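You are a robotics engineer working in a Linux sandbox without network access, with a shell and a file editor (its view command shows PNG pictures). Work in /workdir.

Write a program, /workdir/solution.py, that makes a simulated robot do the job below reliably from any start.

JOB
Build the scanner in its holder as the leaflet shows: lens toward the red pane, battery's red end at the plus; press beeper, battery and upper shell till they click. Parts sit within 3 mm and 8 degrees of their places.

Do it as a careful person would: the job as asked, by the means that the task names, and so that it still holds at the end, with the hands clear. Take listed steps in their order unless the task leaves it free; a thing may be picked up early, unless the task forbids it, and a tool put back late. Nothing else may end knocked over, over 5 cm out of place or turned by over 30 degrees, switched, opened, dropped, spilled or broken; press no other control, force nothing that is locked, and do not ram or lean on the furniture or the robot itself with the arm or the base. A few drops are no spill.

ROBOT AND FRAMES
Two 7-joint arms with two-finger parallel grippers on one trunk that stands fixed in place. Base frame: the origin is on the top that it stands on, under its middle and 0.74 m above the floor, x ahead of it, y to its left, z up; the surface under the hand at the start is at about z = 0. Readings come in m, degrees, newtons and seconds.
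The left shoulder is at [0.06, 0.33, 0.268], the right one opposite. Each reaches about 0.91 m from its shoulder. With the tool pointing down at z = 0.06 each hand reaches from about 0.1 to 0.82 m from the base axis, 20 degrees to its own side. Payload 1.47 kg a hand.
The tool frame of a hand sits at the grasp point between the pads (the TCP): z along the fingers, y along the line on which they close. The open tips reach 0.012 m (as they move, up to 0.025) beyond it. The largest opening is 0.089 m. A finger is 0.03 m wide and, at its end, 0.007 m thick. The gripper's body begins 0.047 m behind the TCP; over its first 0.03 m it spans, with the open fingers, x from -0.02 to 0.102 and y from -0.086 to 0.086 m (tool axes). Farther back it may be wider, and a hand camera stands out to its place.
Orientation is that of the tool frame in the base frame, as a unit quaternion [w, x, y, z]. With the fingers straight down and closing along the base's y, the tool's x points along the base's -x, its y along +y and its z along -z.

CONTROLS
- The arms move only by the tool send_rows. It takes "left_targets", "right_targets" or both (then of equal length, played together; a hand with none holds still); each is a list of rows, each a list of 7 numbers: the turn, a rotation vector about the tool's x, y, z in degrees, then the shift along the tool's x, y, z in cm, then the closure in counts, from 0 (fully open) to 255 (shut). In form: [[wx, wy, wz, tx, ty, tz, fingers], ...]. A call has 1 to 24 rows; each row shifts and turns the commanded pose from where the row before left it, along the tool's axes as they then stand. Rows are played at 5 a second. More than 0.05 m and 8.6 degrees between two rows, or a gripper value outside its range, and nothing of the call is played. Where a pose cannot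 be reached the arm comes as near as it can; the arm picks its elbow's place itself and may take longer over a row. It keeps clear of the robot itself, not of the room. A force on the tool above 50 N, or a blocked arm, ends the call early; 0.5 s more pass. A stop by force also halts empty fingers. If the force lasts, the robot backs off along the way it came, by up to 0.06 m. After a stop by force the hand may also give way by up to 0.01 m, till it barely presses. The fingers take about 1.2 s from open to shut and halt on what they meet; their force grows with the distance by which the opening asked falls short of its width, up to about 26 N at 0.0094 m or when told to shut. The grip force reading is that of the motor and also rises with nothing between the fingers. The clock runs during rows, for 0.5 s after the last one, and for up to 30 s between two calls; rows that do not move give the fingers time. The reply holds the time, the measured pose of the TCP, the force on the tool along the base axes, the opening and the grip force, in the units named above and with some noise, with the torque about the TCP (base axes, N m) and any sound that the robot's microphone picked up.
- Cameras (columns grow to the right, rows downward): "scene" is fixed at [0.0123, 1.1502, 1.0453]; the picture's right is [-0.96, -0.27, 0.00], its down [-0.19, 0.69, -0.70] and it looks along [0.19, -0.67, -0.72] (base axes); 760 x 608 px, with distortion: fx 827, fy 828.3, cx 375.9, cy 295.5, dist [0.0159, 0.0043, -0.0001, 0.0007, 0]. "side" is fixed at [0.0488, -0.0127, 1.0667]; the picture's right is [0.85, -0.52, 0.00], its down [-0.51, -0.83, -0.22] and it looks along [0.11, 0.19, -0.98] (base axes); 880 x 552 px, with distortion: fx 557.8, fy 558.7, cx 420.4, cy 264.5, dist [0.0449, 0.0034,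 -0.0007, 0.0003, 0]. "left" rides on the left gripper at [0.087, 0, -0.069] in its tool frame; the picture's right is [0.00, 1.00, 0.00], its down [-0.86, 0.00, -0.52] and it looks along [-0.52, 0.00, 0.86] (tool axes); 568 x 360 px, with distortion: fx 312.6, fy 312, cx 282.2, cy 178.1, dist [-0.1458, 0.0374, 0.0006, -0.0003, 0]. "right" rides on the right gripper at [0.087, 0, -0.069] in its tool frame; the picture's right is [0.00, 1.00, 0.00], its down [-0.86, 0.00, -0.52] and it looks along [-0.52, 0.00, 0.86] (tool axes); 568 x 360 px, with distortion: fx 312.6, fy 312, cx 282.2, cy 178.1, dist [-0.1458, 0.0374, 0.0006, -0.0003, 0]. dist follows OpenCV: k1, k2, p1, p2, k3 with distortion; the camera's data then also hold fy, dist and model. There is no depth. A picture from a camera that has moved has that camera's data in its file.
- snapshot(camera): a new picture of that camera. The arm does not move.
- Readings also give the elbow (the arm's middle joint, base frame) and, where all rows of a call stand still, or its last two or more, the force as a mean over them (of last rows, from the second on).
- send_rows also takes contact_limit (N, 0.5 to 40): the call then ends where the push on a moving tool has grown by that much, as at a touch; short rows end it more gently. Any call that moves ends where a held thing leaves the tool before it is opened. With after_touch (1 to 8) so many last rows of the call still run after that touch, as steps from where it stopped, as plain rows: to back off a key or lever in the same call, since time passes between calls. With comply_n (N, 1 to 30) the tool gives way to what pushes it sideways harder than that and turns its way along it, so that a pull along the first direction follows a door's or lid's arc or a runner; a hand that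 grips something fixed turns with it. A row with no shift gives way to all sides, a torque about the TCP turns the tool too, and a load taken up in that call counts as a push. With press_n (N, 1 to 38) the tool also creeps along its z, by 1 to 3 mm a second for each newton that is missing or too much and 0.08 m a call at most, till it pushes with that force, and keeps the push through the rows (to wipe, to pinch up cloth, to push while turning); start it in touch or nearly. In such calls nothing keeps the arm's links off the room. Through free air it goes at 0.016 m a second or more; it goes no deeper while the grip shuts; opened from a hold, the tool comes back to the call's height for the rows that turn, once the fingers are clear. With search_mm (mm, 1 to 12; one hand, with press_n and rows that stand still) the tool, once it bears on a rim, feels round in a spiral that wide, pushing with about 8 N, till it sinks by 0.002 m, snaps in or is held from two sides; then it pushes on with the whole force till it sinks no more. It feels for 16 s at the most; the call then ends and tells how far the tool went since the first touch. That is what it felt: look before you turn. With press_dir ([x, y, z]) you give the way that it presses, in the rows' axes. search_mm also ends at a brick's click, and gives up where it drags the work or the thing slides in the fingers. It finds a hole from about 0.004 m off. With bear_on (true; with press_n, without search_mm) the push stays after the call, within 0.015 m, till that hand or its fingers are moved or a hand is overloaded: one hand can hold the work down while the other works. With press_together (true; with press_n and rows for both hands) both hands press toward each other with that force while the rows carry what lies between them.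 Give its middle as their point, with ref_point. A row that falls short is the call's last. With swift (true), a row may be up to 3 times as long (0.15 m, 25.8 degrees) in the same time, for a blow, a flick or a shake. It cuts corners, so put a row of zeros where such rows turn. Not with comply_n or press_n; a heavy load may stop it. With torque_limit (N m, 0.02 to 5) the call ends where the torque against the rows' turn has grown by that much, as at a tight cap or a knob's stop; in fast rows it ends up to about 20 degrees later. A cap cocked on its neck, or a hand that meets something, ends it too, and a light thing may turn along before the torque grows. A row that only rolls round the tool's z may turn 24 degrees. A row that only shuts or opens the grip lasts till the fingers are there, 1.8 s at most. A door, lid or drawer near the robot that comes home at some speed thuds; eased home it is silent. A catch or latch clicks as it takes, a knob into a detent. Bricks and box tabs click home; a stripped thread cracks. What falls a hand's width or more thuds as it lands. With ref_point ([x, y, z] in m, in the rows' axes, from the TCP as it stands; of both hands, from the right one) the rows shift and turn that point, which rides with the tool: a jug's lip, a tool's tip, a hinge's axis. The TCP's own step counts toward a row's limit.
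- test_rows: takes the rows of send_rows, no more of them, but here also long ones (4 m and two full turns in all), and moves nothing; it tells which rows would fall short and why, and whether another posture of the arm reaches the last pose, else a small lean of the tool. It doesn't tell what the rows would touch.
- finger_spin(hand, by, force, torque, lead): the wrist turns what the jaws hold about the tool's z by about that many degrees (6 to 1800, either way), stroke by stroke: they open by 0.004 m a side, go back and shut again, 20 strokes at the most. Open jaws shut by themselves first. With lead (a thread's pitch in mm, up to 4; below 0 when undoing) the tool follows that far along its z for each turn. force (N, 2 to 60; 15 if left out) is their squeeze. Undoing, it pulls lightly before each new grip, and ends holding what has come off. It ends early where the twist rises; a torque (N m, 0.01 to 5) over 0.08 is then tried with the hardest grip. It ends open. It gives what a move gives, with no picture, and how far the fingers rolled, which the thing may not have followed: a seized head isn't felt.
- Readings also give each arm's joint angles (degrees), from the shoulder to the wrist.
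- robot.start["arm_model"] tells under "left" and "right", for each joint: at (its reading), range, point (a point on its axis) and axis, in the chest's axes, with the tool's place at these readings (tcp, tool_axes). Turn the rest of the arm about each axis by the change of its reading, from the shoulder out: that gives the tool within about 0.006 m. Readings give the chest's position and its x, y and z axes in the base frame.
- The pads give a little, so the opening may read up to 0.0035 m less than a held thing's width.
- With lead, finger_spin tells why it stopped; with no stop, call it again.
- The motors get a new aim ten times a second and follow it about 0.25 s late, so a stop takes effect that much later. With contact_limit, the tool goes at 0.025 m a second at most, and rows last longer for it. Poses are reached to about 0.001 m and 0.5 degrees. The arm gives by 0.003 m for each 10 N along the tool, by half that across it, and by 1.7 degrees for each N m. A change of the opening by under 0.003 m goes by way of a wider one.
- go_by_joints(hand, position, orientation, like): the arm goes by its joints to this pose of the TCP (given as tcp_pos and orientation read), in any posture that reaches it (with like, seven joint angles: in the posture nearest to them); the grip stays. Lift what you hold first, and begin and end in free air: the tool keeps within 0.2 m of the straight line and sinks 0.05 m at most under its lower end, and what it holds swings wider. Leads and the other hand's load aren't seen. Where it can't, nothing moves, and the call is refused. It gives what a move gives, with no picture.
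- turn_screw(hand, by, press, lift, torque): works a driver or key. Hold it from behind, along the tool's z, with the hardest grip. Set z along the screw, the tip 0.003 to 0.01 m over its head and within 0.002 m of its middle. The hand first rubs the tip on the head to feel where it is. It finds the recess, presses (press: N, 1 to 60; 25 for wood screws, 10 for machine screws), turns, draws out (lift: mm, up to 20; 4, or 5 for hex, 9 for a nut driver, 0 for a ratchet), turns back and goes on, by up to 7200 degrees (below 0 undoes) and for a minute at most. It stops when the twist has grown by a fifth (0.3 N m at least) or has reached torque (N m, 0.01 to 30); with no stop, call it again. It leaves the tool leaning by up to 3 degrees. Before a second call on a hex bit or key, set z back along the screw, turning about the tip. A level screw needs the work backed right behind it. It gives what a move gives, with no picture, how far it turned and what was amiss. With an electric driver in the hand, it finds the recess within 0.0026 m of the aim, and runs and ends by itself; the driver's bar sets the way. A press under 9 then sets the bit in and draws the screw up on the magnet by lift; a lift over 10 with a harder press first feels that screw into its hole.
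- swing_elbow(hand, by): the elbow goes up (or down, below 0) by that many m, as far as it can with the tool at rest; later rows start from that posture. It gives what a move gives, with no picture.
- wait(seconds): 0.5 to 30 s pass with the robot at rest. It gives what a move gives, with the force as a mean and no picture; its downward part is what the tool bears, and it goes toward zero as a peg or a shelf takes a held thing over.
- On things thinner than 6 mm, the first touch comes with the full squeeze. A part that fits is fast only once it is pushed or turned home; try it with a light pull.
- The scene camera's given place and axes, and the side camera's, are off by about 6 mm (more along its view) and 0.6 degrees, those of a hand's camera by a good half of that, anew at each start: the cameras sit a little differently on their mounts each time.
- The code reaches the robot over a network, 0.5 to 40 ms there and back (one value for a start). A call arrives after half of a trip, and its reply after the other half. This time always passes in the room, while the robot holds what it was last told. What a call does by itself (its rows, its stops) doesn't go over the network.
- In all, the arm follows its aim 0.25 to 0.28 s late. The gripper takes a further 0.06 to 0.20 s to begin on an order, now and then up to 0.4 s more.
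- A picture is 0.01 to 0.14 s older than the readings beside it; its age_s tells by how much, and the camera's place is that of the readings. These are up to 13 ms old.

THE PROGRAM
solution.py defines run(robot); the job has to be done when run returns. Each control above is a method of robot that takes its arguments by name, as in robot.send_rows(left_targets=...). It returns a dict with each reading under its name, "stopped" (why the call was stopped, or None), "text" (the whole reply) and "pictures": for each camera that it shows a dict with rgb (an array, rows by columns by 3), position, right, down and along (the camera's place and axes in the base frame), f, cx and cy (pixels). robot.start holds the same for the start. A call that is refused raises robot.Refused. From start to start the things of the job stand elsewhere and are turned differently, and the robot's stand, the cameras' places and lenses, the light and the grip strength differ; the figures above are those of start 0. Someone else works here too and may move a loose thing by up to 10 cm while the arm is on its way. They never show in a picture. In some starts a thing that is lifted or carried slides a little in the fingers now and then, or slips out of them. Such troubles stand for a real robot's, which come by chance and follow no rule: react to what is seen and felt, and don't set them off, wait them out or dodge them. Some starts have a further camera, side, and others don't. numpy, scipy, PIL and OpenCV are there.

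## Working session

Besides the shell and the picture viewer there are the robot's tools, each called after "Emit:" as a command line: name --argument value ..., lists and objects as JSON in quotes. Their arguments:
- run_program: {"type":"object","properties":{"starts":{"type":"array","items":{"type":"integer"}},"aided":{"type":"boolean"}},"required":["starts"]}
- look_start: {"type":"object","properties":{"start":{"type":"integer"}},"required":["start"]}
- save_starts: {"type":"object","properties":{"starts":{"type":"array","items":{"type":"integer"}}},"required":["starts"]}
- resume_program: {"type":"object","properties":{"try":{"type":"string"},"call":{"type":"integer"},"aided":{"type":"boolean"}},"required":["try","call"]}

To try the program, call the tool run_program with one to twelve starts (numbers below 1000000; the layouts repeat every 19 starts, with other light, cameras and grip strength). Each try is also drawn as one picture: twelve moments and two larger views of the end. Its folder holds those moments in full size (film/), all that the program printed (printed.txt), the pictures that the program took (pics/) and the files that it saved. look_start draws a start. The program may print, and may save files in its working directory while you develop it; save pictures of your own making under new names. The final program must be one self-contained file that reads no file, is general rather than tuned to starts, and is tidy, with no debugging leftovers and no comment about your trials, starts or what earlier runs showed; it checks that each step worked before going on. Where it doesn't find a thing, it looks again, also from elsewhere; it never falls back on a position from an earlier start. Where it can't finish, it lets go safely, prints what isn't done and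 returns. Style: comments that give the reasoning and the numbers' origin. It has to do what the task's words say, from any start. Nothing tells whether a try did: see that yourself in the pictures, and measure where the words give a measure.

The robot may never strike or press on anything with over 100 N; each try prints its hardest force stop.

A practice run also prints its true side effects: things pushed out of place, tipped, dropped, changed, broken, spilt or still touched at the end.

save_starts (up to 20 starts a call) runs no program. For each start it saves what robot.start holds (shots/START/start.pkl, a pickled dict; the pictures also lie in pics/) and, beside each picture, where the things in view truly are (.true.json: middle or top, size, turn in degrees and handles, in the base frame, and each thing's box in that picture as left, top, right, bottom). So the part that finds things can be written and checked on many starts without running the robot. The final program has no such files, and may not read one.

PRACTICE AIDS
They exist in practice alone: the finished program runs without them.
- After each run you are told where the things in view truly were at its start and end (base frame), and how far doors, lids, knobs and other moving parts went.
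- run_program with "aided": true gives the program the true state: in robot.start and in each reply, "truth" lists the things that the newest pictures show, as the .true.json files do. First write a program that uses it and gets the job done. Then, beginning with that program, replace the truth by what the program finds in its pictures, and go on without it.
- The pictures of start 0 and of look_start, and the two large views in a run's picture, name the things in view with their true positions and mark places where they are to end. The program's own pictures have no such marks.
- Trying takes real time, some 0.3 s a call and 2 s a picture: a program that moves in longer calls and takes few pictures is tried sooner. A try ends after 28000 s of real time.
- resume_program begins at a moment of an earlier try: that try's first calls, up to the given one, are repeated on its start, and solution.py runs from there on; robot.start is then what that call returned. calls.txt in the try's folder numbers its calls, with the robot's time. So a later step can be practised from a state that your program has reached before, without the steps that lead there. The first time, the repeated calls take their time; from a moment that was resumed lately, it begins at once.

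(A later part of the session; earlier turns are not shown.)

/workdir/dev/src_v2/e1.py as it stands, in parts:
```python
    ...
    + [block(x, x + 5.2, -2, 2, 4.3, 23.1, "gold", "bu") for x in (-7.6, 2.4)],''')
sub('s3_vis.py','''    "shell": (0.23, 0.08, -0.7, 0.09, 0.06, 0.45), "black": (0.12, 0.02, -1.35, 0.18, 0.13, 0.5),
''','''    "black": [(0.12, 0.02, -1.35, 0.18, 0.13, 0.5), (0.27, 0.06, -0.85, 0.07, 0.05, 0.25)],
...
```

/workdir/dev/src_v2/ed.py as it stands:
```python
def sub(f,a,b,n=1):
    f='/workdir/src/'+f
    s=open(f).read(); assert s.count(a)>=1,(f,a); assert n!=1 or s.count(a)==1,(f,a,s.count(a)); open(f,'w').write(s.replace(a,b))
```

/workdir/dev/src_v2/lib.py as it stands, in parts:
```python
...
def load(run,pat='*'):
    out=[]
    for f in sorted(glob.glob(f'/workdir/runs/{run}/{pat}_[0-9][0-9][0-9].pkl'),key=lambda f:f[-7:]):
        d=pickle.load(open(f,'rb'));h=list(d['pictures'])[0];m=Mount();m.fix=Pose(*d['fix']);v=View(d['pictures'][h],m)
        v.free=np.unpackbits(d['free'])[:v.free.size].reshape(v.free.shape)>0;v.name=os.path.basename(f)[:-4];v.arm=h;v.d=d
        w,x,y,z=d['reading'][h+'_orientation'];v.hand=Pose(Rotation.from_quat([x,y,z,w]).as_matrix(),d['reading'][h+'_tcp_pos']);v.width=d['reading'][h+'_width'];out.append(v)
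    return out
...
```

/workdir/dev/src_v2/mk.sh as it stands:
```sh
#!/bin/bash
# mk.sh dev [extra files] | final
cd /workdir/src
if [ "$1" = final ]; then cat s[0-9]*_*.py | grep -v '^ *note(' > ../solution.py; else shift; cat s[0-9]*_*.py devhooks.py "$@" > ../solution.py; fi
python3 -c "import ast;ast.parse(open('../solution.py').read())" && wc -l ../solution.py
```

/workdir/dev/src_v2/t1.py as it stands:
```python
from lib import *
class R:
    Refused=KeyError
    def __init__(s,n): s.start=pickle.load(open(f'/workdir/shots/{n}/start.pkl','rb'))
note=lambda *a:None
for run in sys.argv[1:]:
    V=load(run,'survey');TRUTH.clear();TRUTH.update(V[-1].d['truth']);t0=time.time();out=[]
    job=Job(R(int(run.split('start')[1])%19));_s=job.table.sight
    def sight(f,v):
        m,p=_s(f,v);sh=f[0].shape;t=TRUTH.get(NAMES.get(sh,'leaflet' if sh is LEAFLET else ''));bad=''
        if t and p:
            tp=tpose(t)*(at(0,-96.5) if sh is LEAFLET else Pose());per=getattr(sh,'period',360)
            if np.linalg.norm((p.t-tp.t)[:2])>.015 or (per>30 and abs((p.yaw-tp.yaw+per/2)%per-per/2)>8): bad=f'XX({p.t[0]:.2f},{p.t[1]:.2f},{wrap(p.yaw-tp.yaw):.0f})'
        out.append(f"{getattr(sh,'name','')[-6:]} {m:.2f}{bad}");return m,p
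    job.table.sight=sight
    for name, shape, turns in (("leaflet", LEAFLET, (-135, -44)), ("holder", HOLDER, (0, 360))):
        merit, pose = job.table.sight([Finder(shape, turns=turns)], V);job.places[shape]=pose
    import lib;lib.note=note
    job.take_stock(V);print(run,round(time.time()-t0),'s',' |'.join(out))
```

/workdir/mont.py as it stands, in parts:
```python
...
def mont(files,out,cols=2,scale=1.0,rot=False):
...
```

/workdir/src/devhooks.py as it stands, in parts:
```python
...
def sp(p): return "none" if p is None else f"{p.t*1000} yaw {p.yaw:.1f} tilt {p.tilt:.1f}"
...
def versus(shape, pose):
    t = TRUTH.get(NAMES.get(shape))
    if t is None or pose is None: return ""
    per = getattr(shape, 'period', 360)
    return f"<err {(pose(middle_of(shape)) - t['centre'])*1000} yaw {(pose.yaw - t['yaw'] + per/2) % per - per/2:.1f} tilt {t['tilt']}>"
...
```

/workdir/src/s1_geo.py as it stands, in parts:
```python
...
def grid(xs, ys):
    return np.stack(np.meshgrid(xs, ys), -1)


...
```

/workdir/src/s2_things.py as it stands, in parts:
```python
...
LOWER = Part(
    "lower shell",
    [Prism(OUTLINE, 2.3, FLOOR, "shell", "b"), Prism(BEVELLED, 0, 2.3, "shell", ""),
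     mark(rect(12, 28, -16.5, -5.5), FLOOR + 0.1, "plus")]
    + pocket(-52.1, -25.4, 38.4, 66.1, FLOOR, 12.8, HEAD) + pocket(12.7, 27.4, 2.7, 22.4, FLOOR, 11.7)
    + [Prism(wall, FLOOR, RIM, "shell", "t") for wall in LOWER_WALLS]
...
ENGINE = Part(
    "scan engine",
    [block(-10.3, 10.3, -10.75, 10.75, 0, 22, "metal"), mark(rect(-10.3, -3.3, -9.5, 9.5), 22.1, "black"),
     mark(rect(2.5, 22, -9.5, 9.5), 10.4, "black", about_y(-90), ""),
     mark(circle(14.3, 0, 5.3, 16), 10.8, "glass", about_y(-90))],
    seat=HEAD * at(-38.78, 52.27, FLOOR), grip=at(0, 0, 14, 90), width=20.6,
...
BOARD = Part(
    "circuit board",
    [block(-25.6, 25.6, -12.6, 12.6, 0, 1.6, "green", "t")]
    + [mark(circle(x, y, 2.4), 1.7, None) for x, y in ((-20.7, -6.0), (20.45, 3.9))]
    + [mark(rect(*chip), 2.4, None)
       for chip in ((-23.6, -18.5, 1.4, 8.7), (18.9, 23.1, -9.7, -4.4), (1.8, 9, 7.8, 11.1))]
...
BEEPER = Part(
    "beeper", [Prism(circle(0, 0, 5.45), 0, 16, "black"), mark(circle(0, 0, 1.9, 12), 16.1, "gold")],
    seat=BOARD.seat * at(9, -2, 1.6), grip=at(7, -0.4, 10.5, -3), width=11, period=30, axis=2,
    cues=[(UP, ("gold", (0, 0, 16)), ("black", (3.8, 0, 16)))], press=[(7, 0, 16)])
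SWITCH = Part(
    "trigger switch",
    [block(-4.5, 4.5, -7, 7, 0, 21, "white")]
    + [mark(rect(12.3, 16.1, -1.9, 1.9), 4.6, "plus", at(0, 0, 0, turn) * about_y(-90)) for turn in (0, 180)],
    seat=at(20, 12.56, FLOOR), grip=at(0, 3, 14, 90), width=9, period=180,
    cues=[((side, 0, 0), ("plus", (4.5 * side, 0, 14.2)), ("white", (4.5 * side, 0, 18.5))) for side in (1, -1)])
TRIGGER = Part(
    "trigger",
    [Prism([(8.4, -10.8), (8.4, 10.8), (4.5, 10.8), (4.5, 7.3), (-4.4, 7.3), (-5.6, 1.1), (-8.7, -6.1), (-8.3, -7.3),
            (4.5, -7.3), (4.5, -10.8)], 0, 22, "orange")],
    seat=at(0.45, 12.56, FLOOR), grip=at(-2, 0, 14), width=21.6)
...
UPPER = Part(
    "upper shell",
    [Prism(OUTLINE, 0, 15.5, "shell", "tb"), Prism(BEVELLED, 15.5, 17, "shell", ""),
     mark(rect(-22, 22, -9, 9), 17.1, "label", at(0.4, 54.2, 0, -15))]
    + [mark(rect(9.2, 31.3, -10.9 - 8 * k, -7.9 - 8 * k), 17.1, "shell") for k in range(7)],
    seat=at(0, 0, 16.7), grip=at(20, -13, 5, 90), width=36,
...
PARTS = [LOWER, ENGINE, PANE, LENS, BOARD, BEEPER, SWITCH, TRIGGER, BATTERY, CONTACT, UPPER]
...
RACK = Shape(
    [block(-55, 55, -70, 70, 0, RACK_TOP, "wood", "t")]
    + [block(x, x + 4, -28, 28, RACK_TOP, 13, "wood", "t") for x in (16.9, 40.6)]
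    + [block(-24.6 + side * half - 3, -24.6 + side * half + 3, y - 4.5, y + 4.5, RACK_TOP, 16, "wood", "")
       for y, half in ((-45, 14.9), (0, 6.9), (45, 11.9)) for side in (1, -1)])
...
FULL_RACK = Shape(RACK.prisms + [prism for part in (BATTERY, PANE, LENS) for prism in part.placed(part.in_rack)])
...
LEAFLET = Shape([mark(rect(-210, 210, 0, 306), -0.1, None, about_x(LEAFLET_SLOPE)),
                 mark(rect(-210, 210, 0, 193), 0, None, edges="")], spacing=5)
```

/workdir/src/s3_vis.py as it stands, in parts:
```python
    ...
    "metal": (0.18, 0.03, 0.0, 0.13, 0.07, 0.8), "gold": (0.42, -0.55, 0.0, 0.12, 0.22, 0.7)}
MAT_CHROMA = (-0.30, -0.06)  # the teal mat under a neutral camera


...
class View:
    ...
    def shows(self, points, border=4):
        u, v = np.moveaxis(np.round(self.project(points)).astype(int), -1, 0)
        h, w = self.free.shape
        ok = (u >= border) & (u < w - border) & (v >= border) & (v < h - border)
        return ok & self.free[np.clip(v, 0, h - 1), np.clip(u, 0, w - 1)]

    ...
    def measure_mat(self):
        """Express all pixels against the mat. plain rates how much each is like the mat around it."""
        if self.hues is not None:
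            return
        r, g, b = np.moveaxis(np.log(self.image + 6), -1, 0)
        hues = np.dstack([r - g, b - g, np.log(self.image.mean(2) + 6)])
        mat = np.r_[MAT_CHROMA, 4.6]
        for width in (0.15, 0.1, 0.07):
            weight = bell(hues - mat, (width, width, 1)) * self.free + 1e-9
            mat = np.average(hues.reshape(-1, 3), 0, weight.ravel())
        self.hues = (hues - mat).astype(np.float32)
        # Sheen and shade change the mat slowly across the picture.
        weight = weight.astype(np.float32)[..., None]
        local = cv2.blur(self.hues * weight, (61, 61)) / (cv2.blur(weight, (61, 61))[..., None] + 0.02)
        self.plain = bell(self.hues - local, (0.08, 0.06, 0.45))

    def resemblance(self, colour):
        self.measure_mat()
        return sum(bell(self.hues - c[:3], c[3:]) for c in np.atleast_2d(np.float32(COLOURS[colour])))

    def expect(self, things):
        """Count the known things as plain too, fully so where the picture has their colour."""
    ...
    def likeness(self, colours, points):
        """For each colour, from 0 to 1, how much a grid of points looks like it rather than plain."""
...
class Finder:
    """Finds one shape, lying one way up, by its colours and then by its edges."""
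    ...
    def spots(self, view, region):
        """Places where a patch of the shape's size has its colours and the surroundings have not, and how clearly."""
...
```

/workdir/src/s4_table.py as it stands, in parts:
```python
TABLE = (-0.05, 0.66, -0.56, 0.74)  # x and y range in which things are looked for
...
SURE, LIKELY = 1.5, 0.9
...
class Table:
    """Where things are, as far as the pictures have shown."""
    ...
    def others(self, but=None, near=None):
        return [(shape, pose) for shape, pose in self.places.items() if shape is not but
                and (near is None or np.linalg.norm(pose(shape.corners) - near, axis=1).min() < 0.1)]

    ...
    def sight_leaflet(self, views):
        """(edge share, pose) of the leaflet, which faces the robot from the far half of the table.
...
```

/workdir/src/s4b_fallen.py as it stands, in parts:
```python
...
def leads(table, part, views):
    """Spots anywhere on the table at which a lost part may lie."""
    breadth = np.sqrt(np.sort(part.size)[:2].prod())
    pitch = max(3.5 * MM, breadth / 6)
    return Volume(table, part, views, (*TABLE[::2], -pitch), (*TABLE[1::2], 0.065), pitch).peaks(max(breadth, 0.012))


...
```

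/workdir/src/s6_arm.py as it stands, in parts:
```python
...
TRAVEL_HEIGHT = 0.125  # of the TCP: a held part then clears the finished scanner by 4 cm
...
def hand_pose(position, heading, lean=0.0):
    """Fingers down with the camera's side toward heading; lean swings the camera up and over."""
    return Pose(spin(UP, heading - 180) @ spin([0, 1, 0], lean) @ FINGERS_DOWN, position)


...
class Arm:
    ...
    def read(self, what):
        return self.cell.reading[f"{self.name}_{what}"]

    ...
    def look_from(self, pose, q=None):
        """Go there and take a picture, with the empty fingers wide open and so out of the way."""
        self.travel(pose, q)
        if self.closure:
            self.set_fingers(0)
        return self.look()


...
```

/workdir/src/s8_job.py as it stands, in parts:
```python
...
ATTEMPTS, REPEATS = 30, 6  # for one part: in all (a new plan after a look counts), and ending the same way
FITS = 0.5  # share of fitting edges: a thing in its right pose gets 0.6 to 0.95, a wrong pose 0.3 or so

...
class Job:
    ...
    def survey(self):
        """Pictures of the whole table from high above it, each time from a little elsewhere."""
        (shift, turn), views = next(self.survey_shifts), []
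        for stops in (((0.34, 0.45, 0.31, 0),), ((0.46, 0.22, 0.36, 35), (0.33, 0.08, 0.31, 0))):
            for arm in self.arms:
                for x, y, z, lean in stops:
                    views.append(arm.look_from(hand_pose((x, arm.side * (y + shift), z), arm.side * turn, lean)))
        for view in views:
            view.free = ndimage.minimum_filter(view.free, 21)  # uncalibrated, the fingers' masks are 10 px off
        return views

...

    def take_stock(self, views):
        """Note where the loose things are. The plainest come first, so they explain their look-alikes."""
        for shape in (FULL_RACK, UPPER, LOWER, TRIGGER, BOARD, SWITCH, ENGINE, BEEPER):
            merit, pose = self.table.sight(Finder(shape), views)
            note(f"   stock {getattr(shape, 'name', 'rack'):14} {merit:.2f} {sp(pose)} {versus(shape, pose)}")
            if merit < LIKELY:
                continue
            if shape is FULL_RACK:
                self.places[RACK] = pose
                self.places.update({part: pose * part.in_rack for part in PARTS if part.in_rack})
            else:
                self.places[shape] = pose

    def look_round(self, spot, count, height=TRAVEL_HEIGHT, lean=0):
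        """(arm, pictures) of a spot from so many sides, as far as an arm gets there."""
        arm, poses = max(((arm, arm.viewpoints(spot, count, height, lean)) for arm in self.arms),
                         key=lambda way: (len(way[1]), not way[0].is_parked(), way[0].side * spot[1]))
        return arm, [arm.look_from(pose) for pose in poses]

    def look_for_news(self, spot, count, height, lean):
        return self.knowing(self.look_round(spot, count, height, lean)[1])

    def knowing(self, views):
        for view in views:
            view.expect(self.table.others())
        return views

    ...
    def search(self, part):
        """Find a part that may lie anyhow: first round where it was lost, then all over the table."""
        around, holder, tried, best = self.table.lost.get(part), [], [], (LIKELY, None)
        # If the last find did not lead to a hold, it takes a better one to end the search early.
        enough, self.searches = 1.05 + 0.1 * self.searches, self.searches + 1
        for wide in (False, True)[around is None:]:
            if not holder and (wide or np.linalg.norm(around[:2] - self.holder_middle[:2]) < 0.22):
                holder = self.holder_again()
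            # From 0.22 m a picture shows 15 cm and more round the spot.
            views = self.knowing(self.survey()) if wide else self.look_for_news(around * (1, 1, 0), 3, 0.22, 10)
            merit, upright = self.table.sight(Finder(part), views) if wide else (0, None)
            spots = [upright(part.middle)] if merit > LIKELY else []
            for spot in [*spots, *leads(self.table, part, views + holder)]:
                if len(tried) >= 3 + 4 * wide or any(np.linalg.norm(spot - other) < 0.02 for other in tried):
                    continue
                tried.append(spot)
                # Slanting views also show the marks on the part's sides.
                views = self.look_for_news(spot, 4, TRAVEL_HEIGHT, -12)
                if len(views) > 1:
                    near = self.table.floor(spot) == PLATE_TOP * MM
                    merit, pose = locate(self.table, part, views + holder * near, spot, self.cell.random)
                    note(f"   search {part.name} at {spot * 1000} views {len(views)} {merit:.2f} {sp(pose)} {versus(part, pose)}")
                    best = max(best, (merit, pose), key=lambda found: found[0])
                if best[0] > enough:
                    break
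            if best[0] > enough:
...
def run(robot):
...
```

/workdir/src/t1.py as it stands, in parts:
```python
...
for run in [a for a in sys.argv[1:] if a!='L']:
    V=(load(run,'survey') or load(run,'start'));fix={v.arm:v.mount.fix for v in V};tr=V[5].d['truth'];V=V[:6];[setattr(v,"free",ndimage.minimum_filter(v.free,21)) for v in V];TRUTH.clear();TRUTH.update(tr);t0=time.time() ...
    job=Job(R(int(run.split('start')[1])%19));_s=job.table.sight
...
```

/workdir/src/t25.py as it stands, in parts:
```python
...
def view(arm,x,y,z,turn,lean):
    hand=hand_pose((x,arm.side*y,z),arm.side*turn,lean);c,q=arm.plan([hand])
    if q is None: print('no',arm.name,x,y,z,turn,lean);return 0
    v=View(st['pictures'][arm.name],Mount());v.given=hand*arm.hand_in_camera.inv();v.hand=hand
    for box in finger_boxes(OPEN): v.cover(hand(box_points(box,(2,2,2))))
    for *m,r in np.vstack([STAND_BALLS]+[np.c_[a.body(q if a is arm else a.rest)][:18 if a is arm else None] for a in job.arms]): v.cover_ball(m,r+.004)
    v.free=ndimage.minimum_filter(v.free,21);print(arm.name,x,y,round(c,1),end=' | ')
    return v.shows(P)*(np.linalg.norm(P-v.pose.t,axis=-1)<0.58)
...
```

View /tmp/a.png

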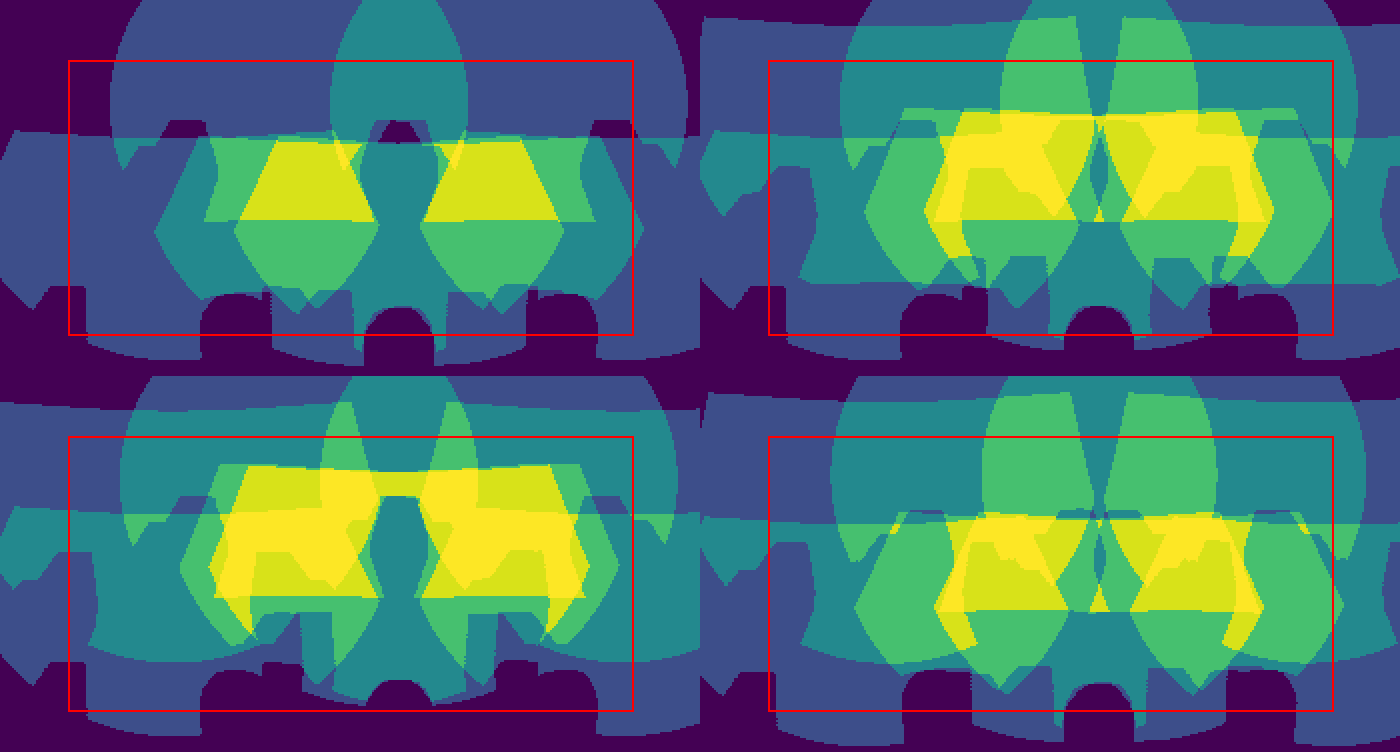

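```bash
cat > /tmp/e.py <<'E'
from ed import sub
J='s8_job.py'
s=open('/workdir/src/'+J).read()
a=s.index('        (shift, turn), views = next'); b=s.index('        for view in views:\n            view.free')
s=s[:a]+'''        shift, turn = next(self.survey_shifts)
        views = [arm.look_from(hand_pose((x, arm.side * (y + shift), z), arm.side * turn, lean))
                 for arm in self.arms for x, y, z, lean in SURVEY]
'''+s[b:]
a=s.index('    def take_stock'); b=s.index('    def look_round')
s=s[:a]+'''    def take_stock(self, views):
        """Note where the loose things are. The plainest come first, so they explain their look-alikes."""
        loose = [part for part in (UPPER, LOWER, TRIGGER, BOARD, SWITCH, ENGINE, BEEPER) if part not in self.done]
        for part in loose:
            self.places.pop(part, None)
        self.knowing(views)
        if UPPER in loose and LOWER in loose:  # they have one outline, so each also fits the other, but less well
            loose[:2] = sorted(loose[:2], key=lambda shell: -self.table.sight(Finder(shell), views)[0])
        for shape in [FULL_RACK] * (RACK not in self.places) + loose:
            merit, pose = self.table.sight(Finder(shape), views)
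            note(f"   stock {getattr(shape, 'name', 'rack'):14} {merit:.2f} {sp(pose)} {versus(shape, pose)}")
            if merit > LIKELY and shape is FULL_RACK:
                self.places[RACK] = pose
                self.places.update({part: pose * part.in_rack for part in PARTS if part.in_rack})
            elif merit > LIKELY:
                self.places[shape] = pose

'''+s[b:]
a=s.index('            # From 0.22 m a picture'); b=s.index('                if len(tried) >= 3')
s=s[:a]+'''            if wide:
                views = self.survey()
                self.take_stock(views)  # what is noted of the others may be wrong or stale, and so hide it
            else:
                views = self.look_round(around * (1, 1, 0), 3, 0.22, 10)[1]  # these show 15 cm round it
            upright = [self.places.pop(part)(part.middle)] if part in self.places else []
            for spot in [*upright, *leads(self.table, part, self.knowing(views) + holder)]:
'''+s[b:]
open('/workdir/src/'+J,'w').write(s)
sub(J,'''    def look_for_news(self, spot, count, height, lean):
        return self.knowing(self.look_round(spot, count, height, lean)[1])

''','')
sub(J,'views = self.look_for_news(spot, 4, TRAVEL_HEIGHT, -12)','views = self.knowing(self.look_round(spot, 4, TRAVEL_HEIGHT, -12)[1])')
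sub(J,'''FITS = 0.5 ''','''# The hand's x, y, z and lean for four pictures that show one half of the table; what the fingers hide
# in one, another shows.
SURVEY = ((0.32, 0.47, 0.31, 0), (0.48, 0.42, 0.32, 15), (0.46, 0.15, 0.34, 30), (0.33, 0.08, 0.31, 0))
FITS = 0.5 ''')
sub('s3_vis.py','''        self.measure_mat()
        for colour, mask in masks.items():''','''        self.measure_mat()
        self.maps = {}
        for colour, mask in masks.items():''')
sub('t1.py','tr=V[5].d[\'truth\'];V=V[:6]','k=8 if int(run[:3])>33 else 6;tr=V[k-1].d[\'truth\'];V=V[:k]')
E
cd /workdir/src; python3 - < /tmp/e.py && ./mk.sh dev && python3 t1.py 032_start37 019_start19 019_start22 019_start24 025_start34 025_start35 033_start38| cut -c1-250
```

```text
2158 ../solution.py
032_start37 22.1 s  0.64 [-5.92  9.56] -1.2 | 1.80 | shell 1.74 | shell 1.34 | 1.59 | shell 1.74 | shell 1.34 |rigger 1.62 | board 1.10 |switch 1.19 |engine 0.95 |beeper 1.45
019_start19 16.3 s  0.82 [ 0.64 -2.63] -0.0 | 1.73 | shell 1.20XX(0.18,0.48,116) | shell 1.64 | 1.62 | shell 1.64 | shell 0.80XX(0.42,0.58,-0) |rigger 1.47 | board 0.91 |switch 1.23 |engine 1.21 |beeper 1.41
019_start22 19.1 s  0.93 [-0.19  1.1 ] 0.3 | 1.67 | shell 1.72 | shell 1.43 | 1.52 | shell 1.72 | shell 1.43 |rigger 1.55 | board 1.22 |switch 1.40 |engine 0.94 |beeper 1.48
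019_start24 14.6 s  0.64 [-3.27  3.95] 0.3 | 1.75 | shell 1.62 | shell 1.46 | 1.64 | shell 1.62 | shell 1.46 |rigger 1.70 | board 1.22 |switch 1.32 |engine 1.19 |beeper 1.51
025_start34 16.8 s  0.95 [1.58 0.71] 0.2 | 1.72 | shell 1.24 | shell 1.45 | 1.58 | shell 1.45 | shell 1.24 |rigger 1.49 | board 1.39 |switch 1.47 |engine 0.53XX(0.44,-0.21,-21) |beeper 1.45
025_start35 18.5 s  0.82 [ 1.1  -0.24] 0.1 | 1.68 | shell 1.62 | shell 1.44 | 1.46 | shell 1.62 | shell 1.44 |rigger 1.46 | board 1.05 |switch 1.29 |engine 0.96 |beeper 1.45
033_start38 15.9 s  0.78 [-4.45 -1.14] 0.0 | 1.86 | shell 1.57 | shell 1.60 | 1.60 | shell 1.60 | shell 1.57 |rigger 1.66 | board 1.06 |switch 1.27XX(0.18,-0.07,171) |engine 1.22 |beeper 1.41
```

```bash
cd /workdir/src; cat > t24.py <<'E'
from lib import *
import lib
lib.note=lambda *a:None
V=load('019_start19','survey')[:6]
for v in V: v.free=ndimage.minimum_filter(v.free,21)
T=Table();T.places[LEAFLET]=T.sight_leaflet(V)[1];f=Finder(UPPER);v=V[2];v.expect(T.others())
xy=grid(np.arange(-0.05,0.66,0.004),np.arange(-0.56,0.74,0.004));P=np.dstack([xy,np.full(xy.shape[:2],0.01)])
L=np.max(list(v.likeness(UPPER.colours,P).values()),0)
print(f.spots(v,TABLE), f.breadth)
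mont([cv2.cvtColor(np.uint8(255*np.clip(m,0,1)),cv2.COLOR_GRAY2BGR) for m in (v.maps['shell'],v.plain,cv2.resize(L.T[::-1,::-1],(568,360)))],'/tmp/a.png',3)
E
python3 t24.py
```

```text
(array([], shape=(0, 3), dtype=float64), array([], dtype=float32)) 0.1348688251598567
```

View /tmp/a.png

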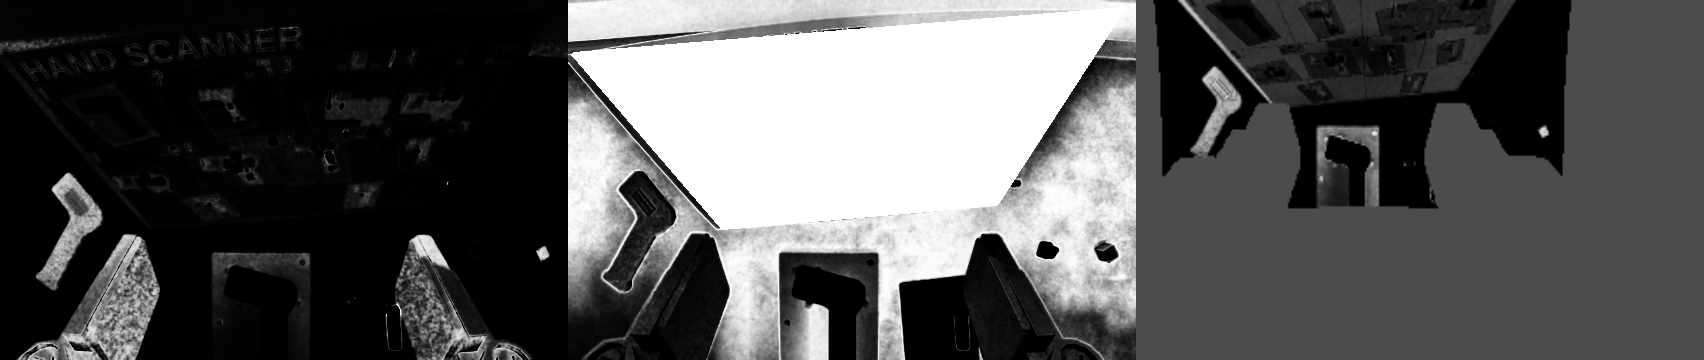

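```bash
cd /workdir/src; cat > t26.py <<'E'
from lib import *
for run in sys.argv[1:]:
    V=load(run)[:110];out={}
    for v in V:
        v.measure_mat();r,g,b=np.moveaxis(np.log(v.image+6),-1,0);h=np.dstack([r-g,b-g,np.log(v.image.mean(2)+6)]);m=(h-v.hues)[0,0];out.setdefault(v.arm,[]).append((v.name,m));v.hues=v.plain=v.image=None
    for a,L in out.items():
        M=np.array([m for _,m in L]);med=np.median(M,0)
        print(run,a,len(L),'first',M[0],'med',med,'sd',M.std(0),[(n,np.round(m-med,2).tolist()) for n,m in L if abs(m-med)[:2].max()>.06])
E
python3 t26.py 019_start19 019_start22 019_start24 033_start38 033_start39 032_start37 025_start34| cut -c1-700
```

```text
019_start19 left 3 first [-0.37 -0.03  4.79] med [-0.35 -0.05  4.65] sd [0.05 0.01 0.08] [('survey_003', [0.09000000357627869, -0.009999999776482582, -0.03999999910593033])]
019_start19 right 3 first [-0.29 -0.05  4.54] med [-0.29 -0.05  4.54] sd [0.01 0.   0.02] []
019_start22 left 3 first [-0.32 -0.03  4.84] med [-0.32 -0.04  4.74] sd [0.02 0.01 0.08] []
019_start22 right 3 first [-0.25 -0.05  4.54] med [-0.27 -0.05  4.54] sd [0.02 0.   0.09] []
019_start24 left 3 first [-0.3  -0.04  4.87] med [-0.3  -0.05  4.75] sd [0.02 0.   0.08] []
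019_start24 right 3 first [-0.31 -0.02  4.73] med [-0.31 -0.02  4.69] sd [0.02 0.   0.05] []
033_start38 left 75 first [-0.31 -0.07  4.78] med [-0.29 -0.09  4.49] sd [0.02 0.01 0.14] []
033_start38 right 35 first [-0.27 -0.05  4.45] med [-0.3  -0.05  4.52] sd [0.02 0.   0.08] []
033_start39 left 48 first [-0.29 -0.04  4.97] med [-0.29 -0.06  4.71] sd [0.01 0.01 0.14] []
033_start39 right 62 first [-0.31 -0.02  4.59] med [-0.37 -0.01  4.67] sd [0.02 0.01 0.12] [('beeper_058', [0.10000000149011612, 0.009999999776482582, -0.07000000029802322]), ('uppershell_109', [0.07000000029802322, -0.009999999776482582, -0.17000000178813934])]
032_start37 left 11 first [-0.32 -0.06  4.75] med [-0.3  -0.07  4.54] sd [0.02 0.   0.12] []
032_start37 right 12 first [-0.24 -0.07  4.48] med [-0.27 -0.06  4.46] sd [0.03 0.   0.09] []
025_start34 left 53 first [-0.32 -0.03  5.08] med [-0.3  -0.05  4.69] sd [0.02 0.   0.1 ] []
025_start34 right 37 first [-0.28 -0.04  4.69] med [-0.31 -0.04  4.77] sd [0.02 0.01 0.12] []
```

```bash
cat > /tmp/e.py <<'E'
from ed import sub
sub('s3_vis.py','''MAT_CHROMA = (-0.30, -0.06)  # the teal mat under a neutral camera
''','''# The teal mat has a log(R/G) of -0.24 to -0.38, by the camera's cast. Seeking it from beyond that
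# keeps grey things, which are 0.25 higher, from being taken for it where they fill the picture.
MAT_CHROMA = (-0.42, -0.05)
''')
sub('s3_vis.py','for width in (0.15, 0.1, 0.07):','for width in (0.1, 0.07, 0.07):')
E
cd /workdir/src; python3 - < /tmp/e.py && ./mk.sh dev && python3 t26.py 019_start19 019_start22 033_start38 033_start39 032_start37 | cut -c1-400;  python3 t1.py 032_start37 019_start19 019_start22 025_start34 025_start35 | cut -c1-250
```

```text
2160 ../solution.py
019_start19 left 3 first [-0.37 -0.03  4.8 ] med [-0.35 -0.04  4.65] sd [0.01 0.01 0.1 ] []
019_start19 right 3 first [-0.31 -0.05  4.55] med [-0.31 -0.05  4.55] sd [0.01 0.   0.03] []
019_start22 left 3 first [-0.32 -0.03  4.85] med [-0.32 -0.03  4.75] sd [0.02 0.01 0.08] []
019_start22 right 3 first [-0.26 -0.05  4.55] med [-0.27 -0.05  4.55] sd [0.02 0.   0.09] []
033_start38 left 75 first [-0.32 -0.07  4.79] med [-0.29 -0.09  4.49] sd [0.02 0.01 0.14] []
033_start38 right 35 first [-0.28 -0.05  4.45] med [-0.3  -0.05  4.51] sd [0.02 0.   0.08] []
033_start39 left 48 first [-0.3  -0.04  4.98] med [-0.29 -0.06  4.71] sd [0.01 0.01 0.14] []
033_start39 right 62 first [-0.32 -0.02  4.6 ] med [-0.38 -0.01  4.68] sd [0.02 0.01 0.13] []
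032_start37 left 11 first [-0.33 -0.06  4.76] med [-0.31 -0.07  4.54] sd [0.02 0.   0.12] []
032_start37 right 12 first [-0.25 -0.06  4.48] med [-0.28 -0.06  4.47] sd [0.02 0.   0.09] []
032_start37 16.4 s  0.64 [-5.92  9.56] -1.2 | 1.80 | shell 1.74 | shell 1.34 | 1.59 | shell 1.74 | shell 1.34 |rigger 1.62 | board 1.09 |switch 1.18 |engine 0.94 |beeper 1.45
019_start19 15.4 s  0.82 [ 0.64 -2.63] -0.0 | 1.73 | shell 1.52 | shell 1.64 | 1.61 | shell 1.64 | shell 1.52 |rigger 1.47 | board 0.91 |switch 1.22 |engine 1.20 |beeper 1.46
019_start22 20.0 s  0.93 [-0.19  1.1 ] 0.3 | 1.66 | shell 1.72 | shell 1.44 | 1.52 | shell 1.72 | shell 1.44 |rigger 1.55 | board 1.22 |switch 1.43 |engine 0.93 |beeper 1.48
025_start34 19.1 s  0.95 [1.58 0.71] 0.2 | 1.72 | shell 1.11XX(0.28,0.11,133) | shell 1.45 | 1.58 | shell 1.45 | shell 1.24 |rigger 1.48 | board 1.38 |switch 1.47 |engine 0.53XX(0.44,-0.21,-21) |beeper 1.45
025_start35 18.0 s  0.82 [ 1.1  -0.24] 0.1 | 1.68 | shell 1.62 | shell 1.43 | 1.46 | shell 1.62 | shell 1.43 |rigger 1.45 | board 1.04 |switch 1.29 |engine 0.95 |beeper 1.45
```

Emit:
run_program --starts '[38,40,41,42,43,44]' --aided true

```text
start 38: the program ran to its end; ended at 636 s after 445 calls; force stops 0; side effects: none; picture: runs/034_start38/film.png
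truly, at the start (base frame, m): lower scanner shell middle [0.179, 0.474, 0.011], turned -6.0 degrees; red scanner pane middle [0.254, 0.106, 0.02], turned -85.0 degrees; green lamp lens middle [0.299, 0.11, 0.02], turned -85.0 degrees; charging contact plate middle [0.344, 0.114, 0.02], turned -85.0 degrees; scan engine middle [0.403, -0.186, 0.011], turned -64.0 degrees; green circuit board middle [0.33, -0.046, 0.009], turned 67.0 degrees; white trigger switch middle [0.188, -0.071, 0.011], turned -83.0 degrees; orange trigger middle [0.409, -0.081, 0.011], turned 68.0 degrees; black beeper middle [0.513, -0.032, 0.008], turned -32.0 degrees; blue battery middle [0.304, 0.057, 0.017], turned -85.0 degrees; upper scanner shell middle [0.437, 0.561, 0.009], turned -122.0 degrees; leaflet middle [0.559, 0.218, 0.133], turned -85.0 degrees; small parts rack middle [0.301, 0.085, 0.008], turned -85.0 degrees
truly, at the end (base frame, m): lower scanner shell middle [0.306, 0.25, 0.023], turned -90.0 degrees; red scanner pane middle [0.371, 0.292, 0.029], turned 165.0 degrees; green lamp lens middle [0.374, 0.231, 0.029], turned 75.0 degrees; charging contact plate middle [0.223, 0.23, 0.029], turned 90.0 degrees; scan engine middle [0.366, 0.274, 0.028], turned -105.0 degrees; green circuit board middle [0.355, 0.232, 0.03], turned -105.0 degrees; white trigger switch middle [0.318, 0.229, 0.028], turned 90.0 degrees; orange trigger middle [0.318, 0.249, 0.028], turned -90.0 degrees; black beeper middle [0.351, 0.224, 0.03], turned -59.0 degrees; blue battery middle [0.269, 0.23, 0.029], turned -90.0 degrees; upper scanner shell middle [0.306, 0.25, 0.038], turned -90.0 degrees
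Trying again: the upper shell slipped out of the fingers.
The scanner is built.
END clock cpu 55

start 40: the program ran to its end; ended at 599 s after 438 calls; force stops 0; side effects: none; picture: runs/034_start40/film.png
truly, at the start (base frame, m): lower scanner shell middle [0.266, 0.286, 0.011], turned -97.0 degrees; red scanner pane middle [0.138, -0.136, 0.02], turned -88.0 degrees; green lamp lens middle [0.183, -0.134, 0.02], turned -88.0 degrees; charging contact plate middle [0.228, -0.133, 0.02], turned -88.0 degrees; scan engine middle [0.18, -0.263, 0.011], turned 40.0 degrees; green circuit board middle [0.461, -0.241, 0.009], turned 52.0 degrees; white trigger switch middle [0.257, -0.054, 0.011], turned 60.0 degrees; orange trigger middle [0.36, 0.19, 0.011], turned -60.0 degrees; black beeper middle [0.343, -0.239, 0.008], turned -168.0 degrees; blue battery middle [0.185, -0.188, 0.017], turned -88.0 degrees; upper scanner shell middle [0.302, 0.493, 0.009], turned -109.0 degrees; leaflet middle [0.538, 0.093, 0.133], turned -93.0 degrees; small parts rack middle [0.184, -0.159, 0.008], turned -88.0 degrees
truly, at the end (base frame, m): lower scanner shell middle [0.306, 0.05, 0.023], turned -90.0 degrees; red scanner pane middle [0.371, 0.093, 0.029], turned -15.0 degrees; green lamp lens middle [0.374, 0.032, 0.029], turned -105.0 degrees; charging contact plate middle [0.223, 0.03, 0.029], turned -90.0 degrees; scan engine middle [0.366, 0.074, 0.028], turned -105.0 degrees; green circuit board middle [0.355, 0.033, 0.03], turned -105.0 degrees; white trigger switch middle [0.318, 0.03, 0.028], turned 90.0 degrees; orange trigger middle [0.318, 0.05, 0.028], turned -90.0 degrees; black beeper middle [0.351, 0.025, 0.03],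 turned 133.0 degrees; blue battery middle [0.269, 0.03, 0.03], turned -88.0 degrees; upper scanner shell middle [0.306, 0.05, 0.038], turned -90.0 degrees; small parts rack middle [0.184, -0.16, 0.008], turned -88.0 degrees
The scanner is built.
END clock cpu 59

start 41: the program ran to its end; ended at 614 s after 427 calls; force stops 0; side effects: none; picture: runs/034_start41/film.png
truly, at the start (base frame, m): lower scanner shell middle [0.393, 0.109, 0.011], turned 86.0 degrees; red scanner pane middle [0.301, -0.217, 0.02], turned -74.0 degrees; green lamp lens middle [0.344, -0.205, 0.02], turned -74.0 degrees; charging contact plate middle [0.387, -0.193, 0.02], turned -74.0 degrees; scan engine middle [0.485, -0.127, 0.011], turned 106.0 degrees; green circuit board middle [0.21, -0.426, 0.009], turned 28.0 degrees; white trigger switch middle [0.197, -0.252, 0.011], turned -33.0 degrees; orange trigger middle [0.182, -0.171, 0.011], turned 176.0 degrees; black beeper middle [0.213, -0.305, 0.008], turned 95.0 degrees; blue battery middle [0.358, -0.256, 0.017], turned -74.0 degrees; upper scanner shell middle [0.211, 0.312, 0.009], turned 7.0 degrees; small parts rack middle [0.351, -0.229, 0.008], turned -74.0 degrees; leaflet middle [0.615, -0.026, 0.133], turned -91.0 degrees
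truly, at the end (base frame, m): lower scanner shell middle [0.306, -0.05, 0.023], turned -90.0 degrees; red scanner pane middle [0.372, -0.008, 0.029], turned -15.0 degrees; green lamp lens middle [0.374, -0.068, 0.029], turned 75.0 degrees; charging contact plate middle [0.387, -0.192, 0.02], turned -74.0 degrees; scan engine middle [0.367, -0.026, 0.028], turned -105.0 degrees; green circuit board middle [0.356, -0.066, 0.03], turned -105.0 degrees; white trigger switch middle [0.197, -0.252, 0.011], turned -33.0 degrees; orange trigger middle [0.182, -0.171, 0.011], turned 176.0 degrees; black beeper middle [0.22, -0.28, 0.008], turned 145.0 degrees; blue battery middle [0.358, -0.256, 0.017], turned -74.0 degrees; upper scanner shell middle [0.211, 0.312, 0.009], turned 7.0 degrees; small parts rack middle [0.35, -0.228, 0.008], turned -74.0 degrees
Trying again: the fingers did not get a proper hold of the beeper.
Trying again: the fingers did not get a proper hold of the beeper.
Trying again: the fingers did not get a proper hold of the beeper.
Trying again: the left arm was stopped on its way.
Trying again: the left arm was stopped on its way.
Trying again: the left arm was stopped on its way.
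Trying again: the left arm was stopped on its way.
Trying again: the left arm was stopped on its way.
Stopped: the left arm was stopped on its way.
Not fitted: beeper, trigger switch, trigger, battery, contact plate, upper shell.
END clock cpu 80

start 42: the program ran to its end; ended at 539 s after 366 calls; force stops 0; side effects: none; picture: runs/034_start42/film.png
truly, at the start (base frame, m): lower scanner shell middle [0.396, 0.206, 0.011], turned 43.0 degrees; red scanner pane middle [0.268, -0.075, 0.02], turned -94.0 degrees; green lamp lens middle [0.313, -0.078, 0.02], turned -94.0 degrees; charging contact plate middle [0.357, -0.08, 0.02], turned -94.0 degrees; scan engine middle [0.141, -0.017, 0.011], turned 156.0 degrees; green circuit board middle [0.289, -0.271, 0.009], turned 171.0 degrees; white trigger switch middle [0.31, -0.319, 0.011], turned -104.0 degrees; orange trigger middle [0.458, -0.25, 0.011], turned -93.0 degrees; black beeper middle [0.161, -0.201, 0.008], turned -22.0 degrees; blue battery middle [0.309, -0.131, 0.017], turned -94.0 degrees; upper scanner shell middle [0.462, 0.436, 0.009], turned -145.0 degrees; leaflet middle [0.604, 0.07, 0.133], turned -90.0 degrees; small parts rack middle [0.311, -0.102, 0.008], turned -94.0 degrees
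truly, at the end (base frame, m): lower scanner shell middle [0.306, 0.05, 0.023], turned -90.0 degrees; red scanner pane middle [0.371, 0.093, 0.029], turned 165.0 degrees; green lamp lens middle [0.374, 0.032, 0.029], turned 74.0 degrees; charging contact plate middle [0.357, -0.08, 0.02], turned -94.0 degrees; scan engine middle [0.366, 0.075, 0.028], turned -105.0 degrees; green circuit board middle [0.356, 0.034, 0.03], turned -104.0 degrees; white trigger switch middle [0.31, -0.319, 0.011], turned -104.0 degrees; orange trigger middle [0.458, -0.25, 0.011], turned -93.0 degrees; black beeper middle [0.161, -0.203, 0.008], turned -20.0 degrees; blue battery middle [0.309, -0.131, 0.017], turned -94.0 degrees; upper scanner shell middle [0.462, 0.436, 0.009], turned -145.0 degrees
Trying again: the scan engine slipped out of the fingers.
Trying again: the fingers did not get a proper hold of the beeper.
Trying again: the left arm was stopped on its way.
Trying again: the left arm was stopped on its way.
Trying again: the left arm was stopped on its way.
Trying again: the left arm was stopped on its way.
Trying again: the left arm was stopped on its way.
Stopped: the left arm was stopped on its way.
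Not fitted: beeper, trigger switch, trigger, battery, contact plate, upper shell.
END clock cpu 82

start 43: the program ran to its end; ended at 706 s after 490 calls; force stops 0; side effects: none; picture: runs/034_start43/film.png
truly, at the start (base frame, m): lower scanner shell middle [0.205, 0.199, 0.011], turned 103.0 degrees; red scanner pane middle [0.099, -0.126, 0.02], turned -76.0 degrees; green lamp lens middle [0.143, -0.115, 0.02], turned -76.0 degrees; charging contact plate middle [0.187, -0.104, 0.02], turned -76.0 degrees; scan engine middle [0.31, -0.295, 0.011], turned 101.0 degrees; green circuit board middle [0.159, -0.289, 0.009], turned -174.0 degrees; white trigger switch middle [0.441, -0.24, 0.011], turned -131.0 degrees; orange trigger middle [0.222, -0.377, 0.011], turned -15.0 degrees; black beeper middle [0.289, -0.261, 0.008], turned -3.0 degrees; blue battery middle [0.156, -0.167, 0.017], turned -76.0 degrees; upper scanner shell middle [0.313, 0.383, 0.009], turned -70.0 degrees; leaflet middle [0.552, -0.002, 0.133], turned -87.0 degrees
truly, at the end (base frame, m): lower scanner shell middle [0.256, 0.05, 0.023], turned -90.0 degrees; red scanner pane middle [0.322, 0.092, 0.029], turned -15.0 degrees; green lamp lens middle [0.324, 0.031, 0.029], turned -105.0 degrees; charging contact plate middle [0.173, 0.03, 0.029], turned -90.0 degrees; scan engine middle [0.316, 0.073, 0.028], turned -105.0 degrees; green circuit board middle [0.306, 0.032, 0.03], turned -106.0 degrees; white trigger switch middle [0.268, 0.029, 0.028], turned 90.0 degrees; orange trigger middle [0.269, 0.049, 0.028], turned -90.0 degrees; black beeper middle [0.301, 0.024, 0.03], turned -102.0 degrees; blue battery middle [0.219, 0.029, 0.029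], turned -90.0 degrees; upper scanner shell middle [0.256, 0.05, 0.038], turned -90.0 degrees
Trying again: the beeper slipped out of the fingers.
The scanner is built.
END clock cpu 75

start 44: the program ran to its end; ended at 657 s after 466 calls; force stops 0; side effects: none; picture: runs/034_start44/film.png
truly, at the start (base frame, m): lower scanner shell middle [0.362, 0.441, 0.011], turned 68.0 degrees; red scanner pane middle [0.253, 0.071, 0.02], turned -93.0 degrees; green lamp lens middle [0.298, 0.069, 0.02], turned -93.0 degrees; charging contact plate middle [0.343, 0.067, 0.02], turned -93.0 degrees; scan engine middle [0.113, 0.032, 0.011], turned 154.0 degrees; green circuit board middle [0.491, 0.029, 0.009], turned 53.0 degrees; white trigger switch middle [0.213, -0.164, 0.011], turned 76.0 degrees; orange trigger middle [0.37, -0.076, 0.011], turned -34.0 degrees; black beeper middle [0.316, -0.069, 0.008], turned -102.0 degrees; blue battery middle [0.295, 0.015, 0.017], turned -93.0 degrees; upper scanner shell middle [0.097, 0.592, 0.009], turned -95.0 degrees; small parts rack middle [0.297, 0.044, 0.008], turned -93.0 degrees; leaflet middle [0.61, 0.295, 0.133], turned -92.0 degrees
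truly, at the end (base frame, m): lower scanner shell middle [0.306, 0.25, 0.023], turned -90.0 degrees; red scanner pane middle [0.371, 0.292, 0.029], turned 164.0 degrees; green lamp lens middle [0.374, 0.231, 0.029], turned -105.0 degrees; charging contact plate middle [0.223, 0.23, 0.029], turned -90.0 degrees; scan engine middle [0.366, 0.274, 0.028], turned -105.0 degrees; green circuit board middle [0.355, 0.232, 0.03], turned -105.0 degrees; white trigger switch middle [0.318, 0.23, 0.028], turned -90.0 degrees; orange trigger middle [0.318, 0.249, 0.028], turned -91.0 degrees; black beeper middle [0.35, 0.224, 0.03], turned -175.0 degrees; blue battery middle [0.269, 0.23, 0.029], turned -91.0 degrees; upper scanner shell middle [0.306, 0.25, 0.038], turned -90.0 degrees; leaflet middle [0.61, 0.295, 0.133], turned -92.0 degrees
The scanner is built.
END clock cpu 58
```

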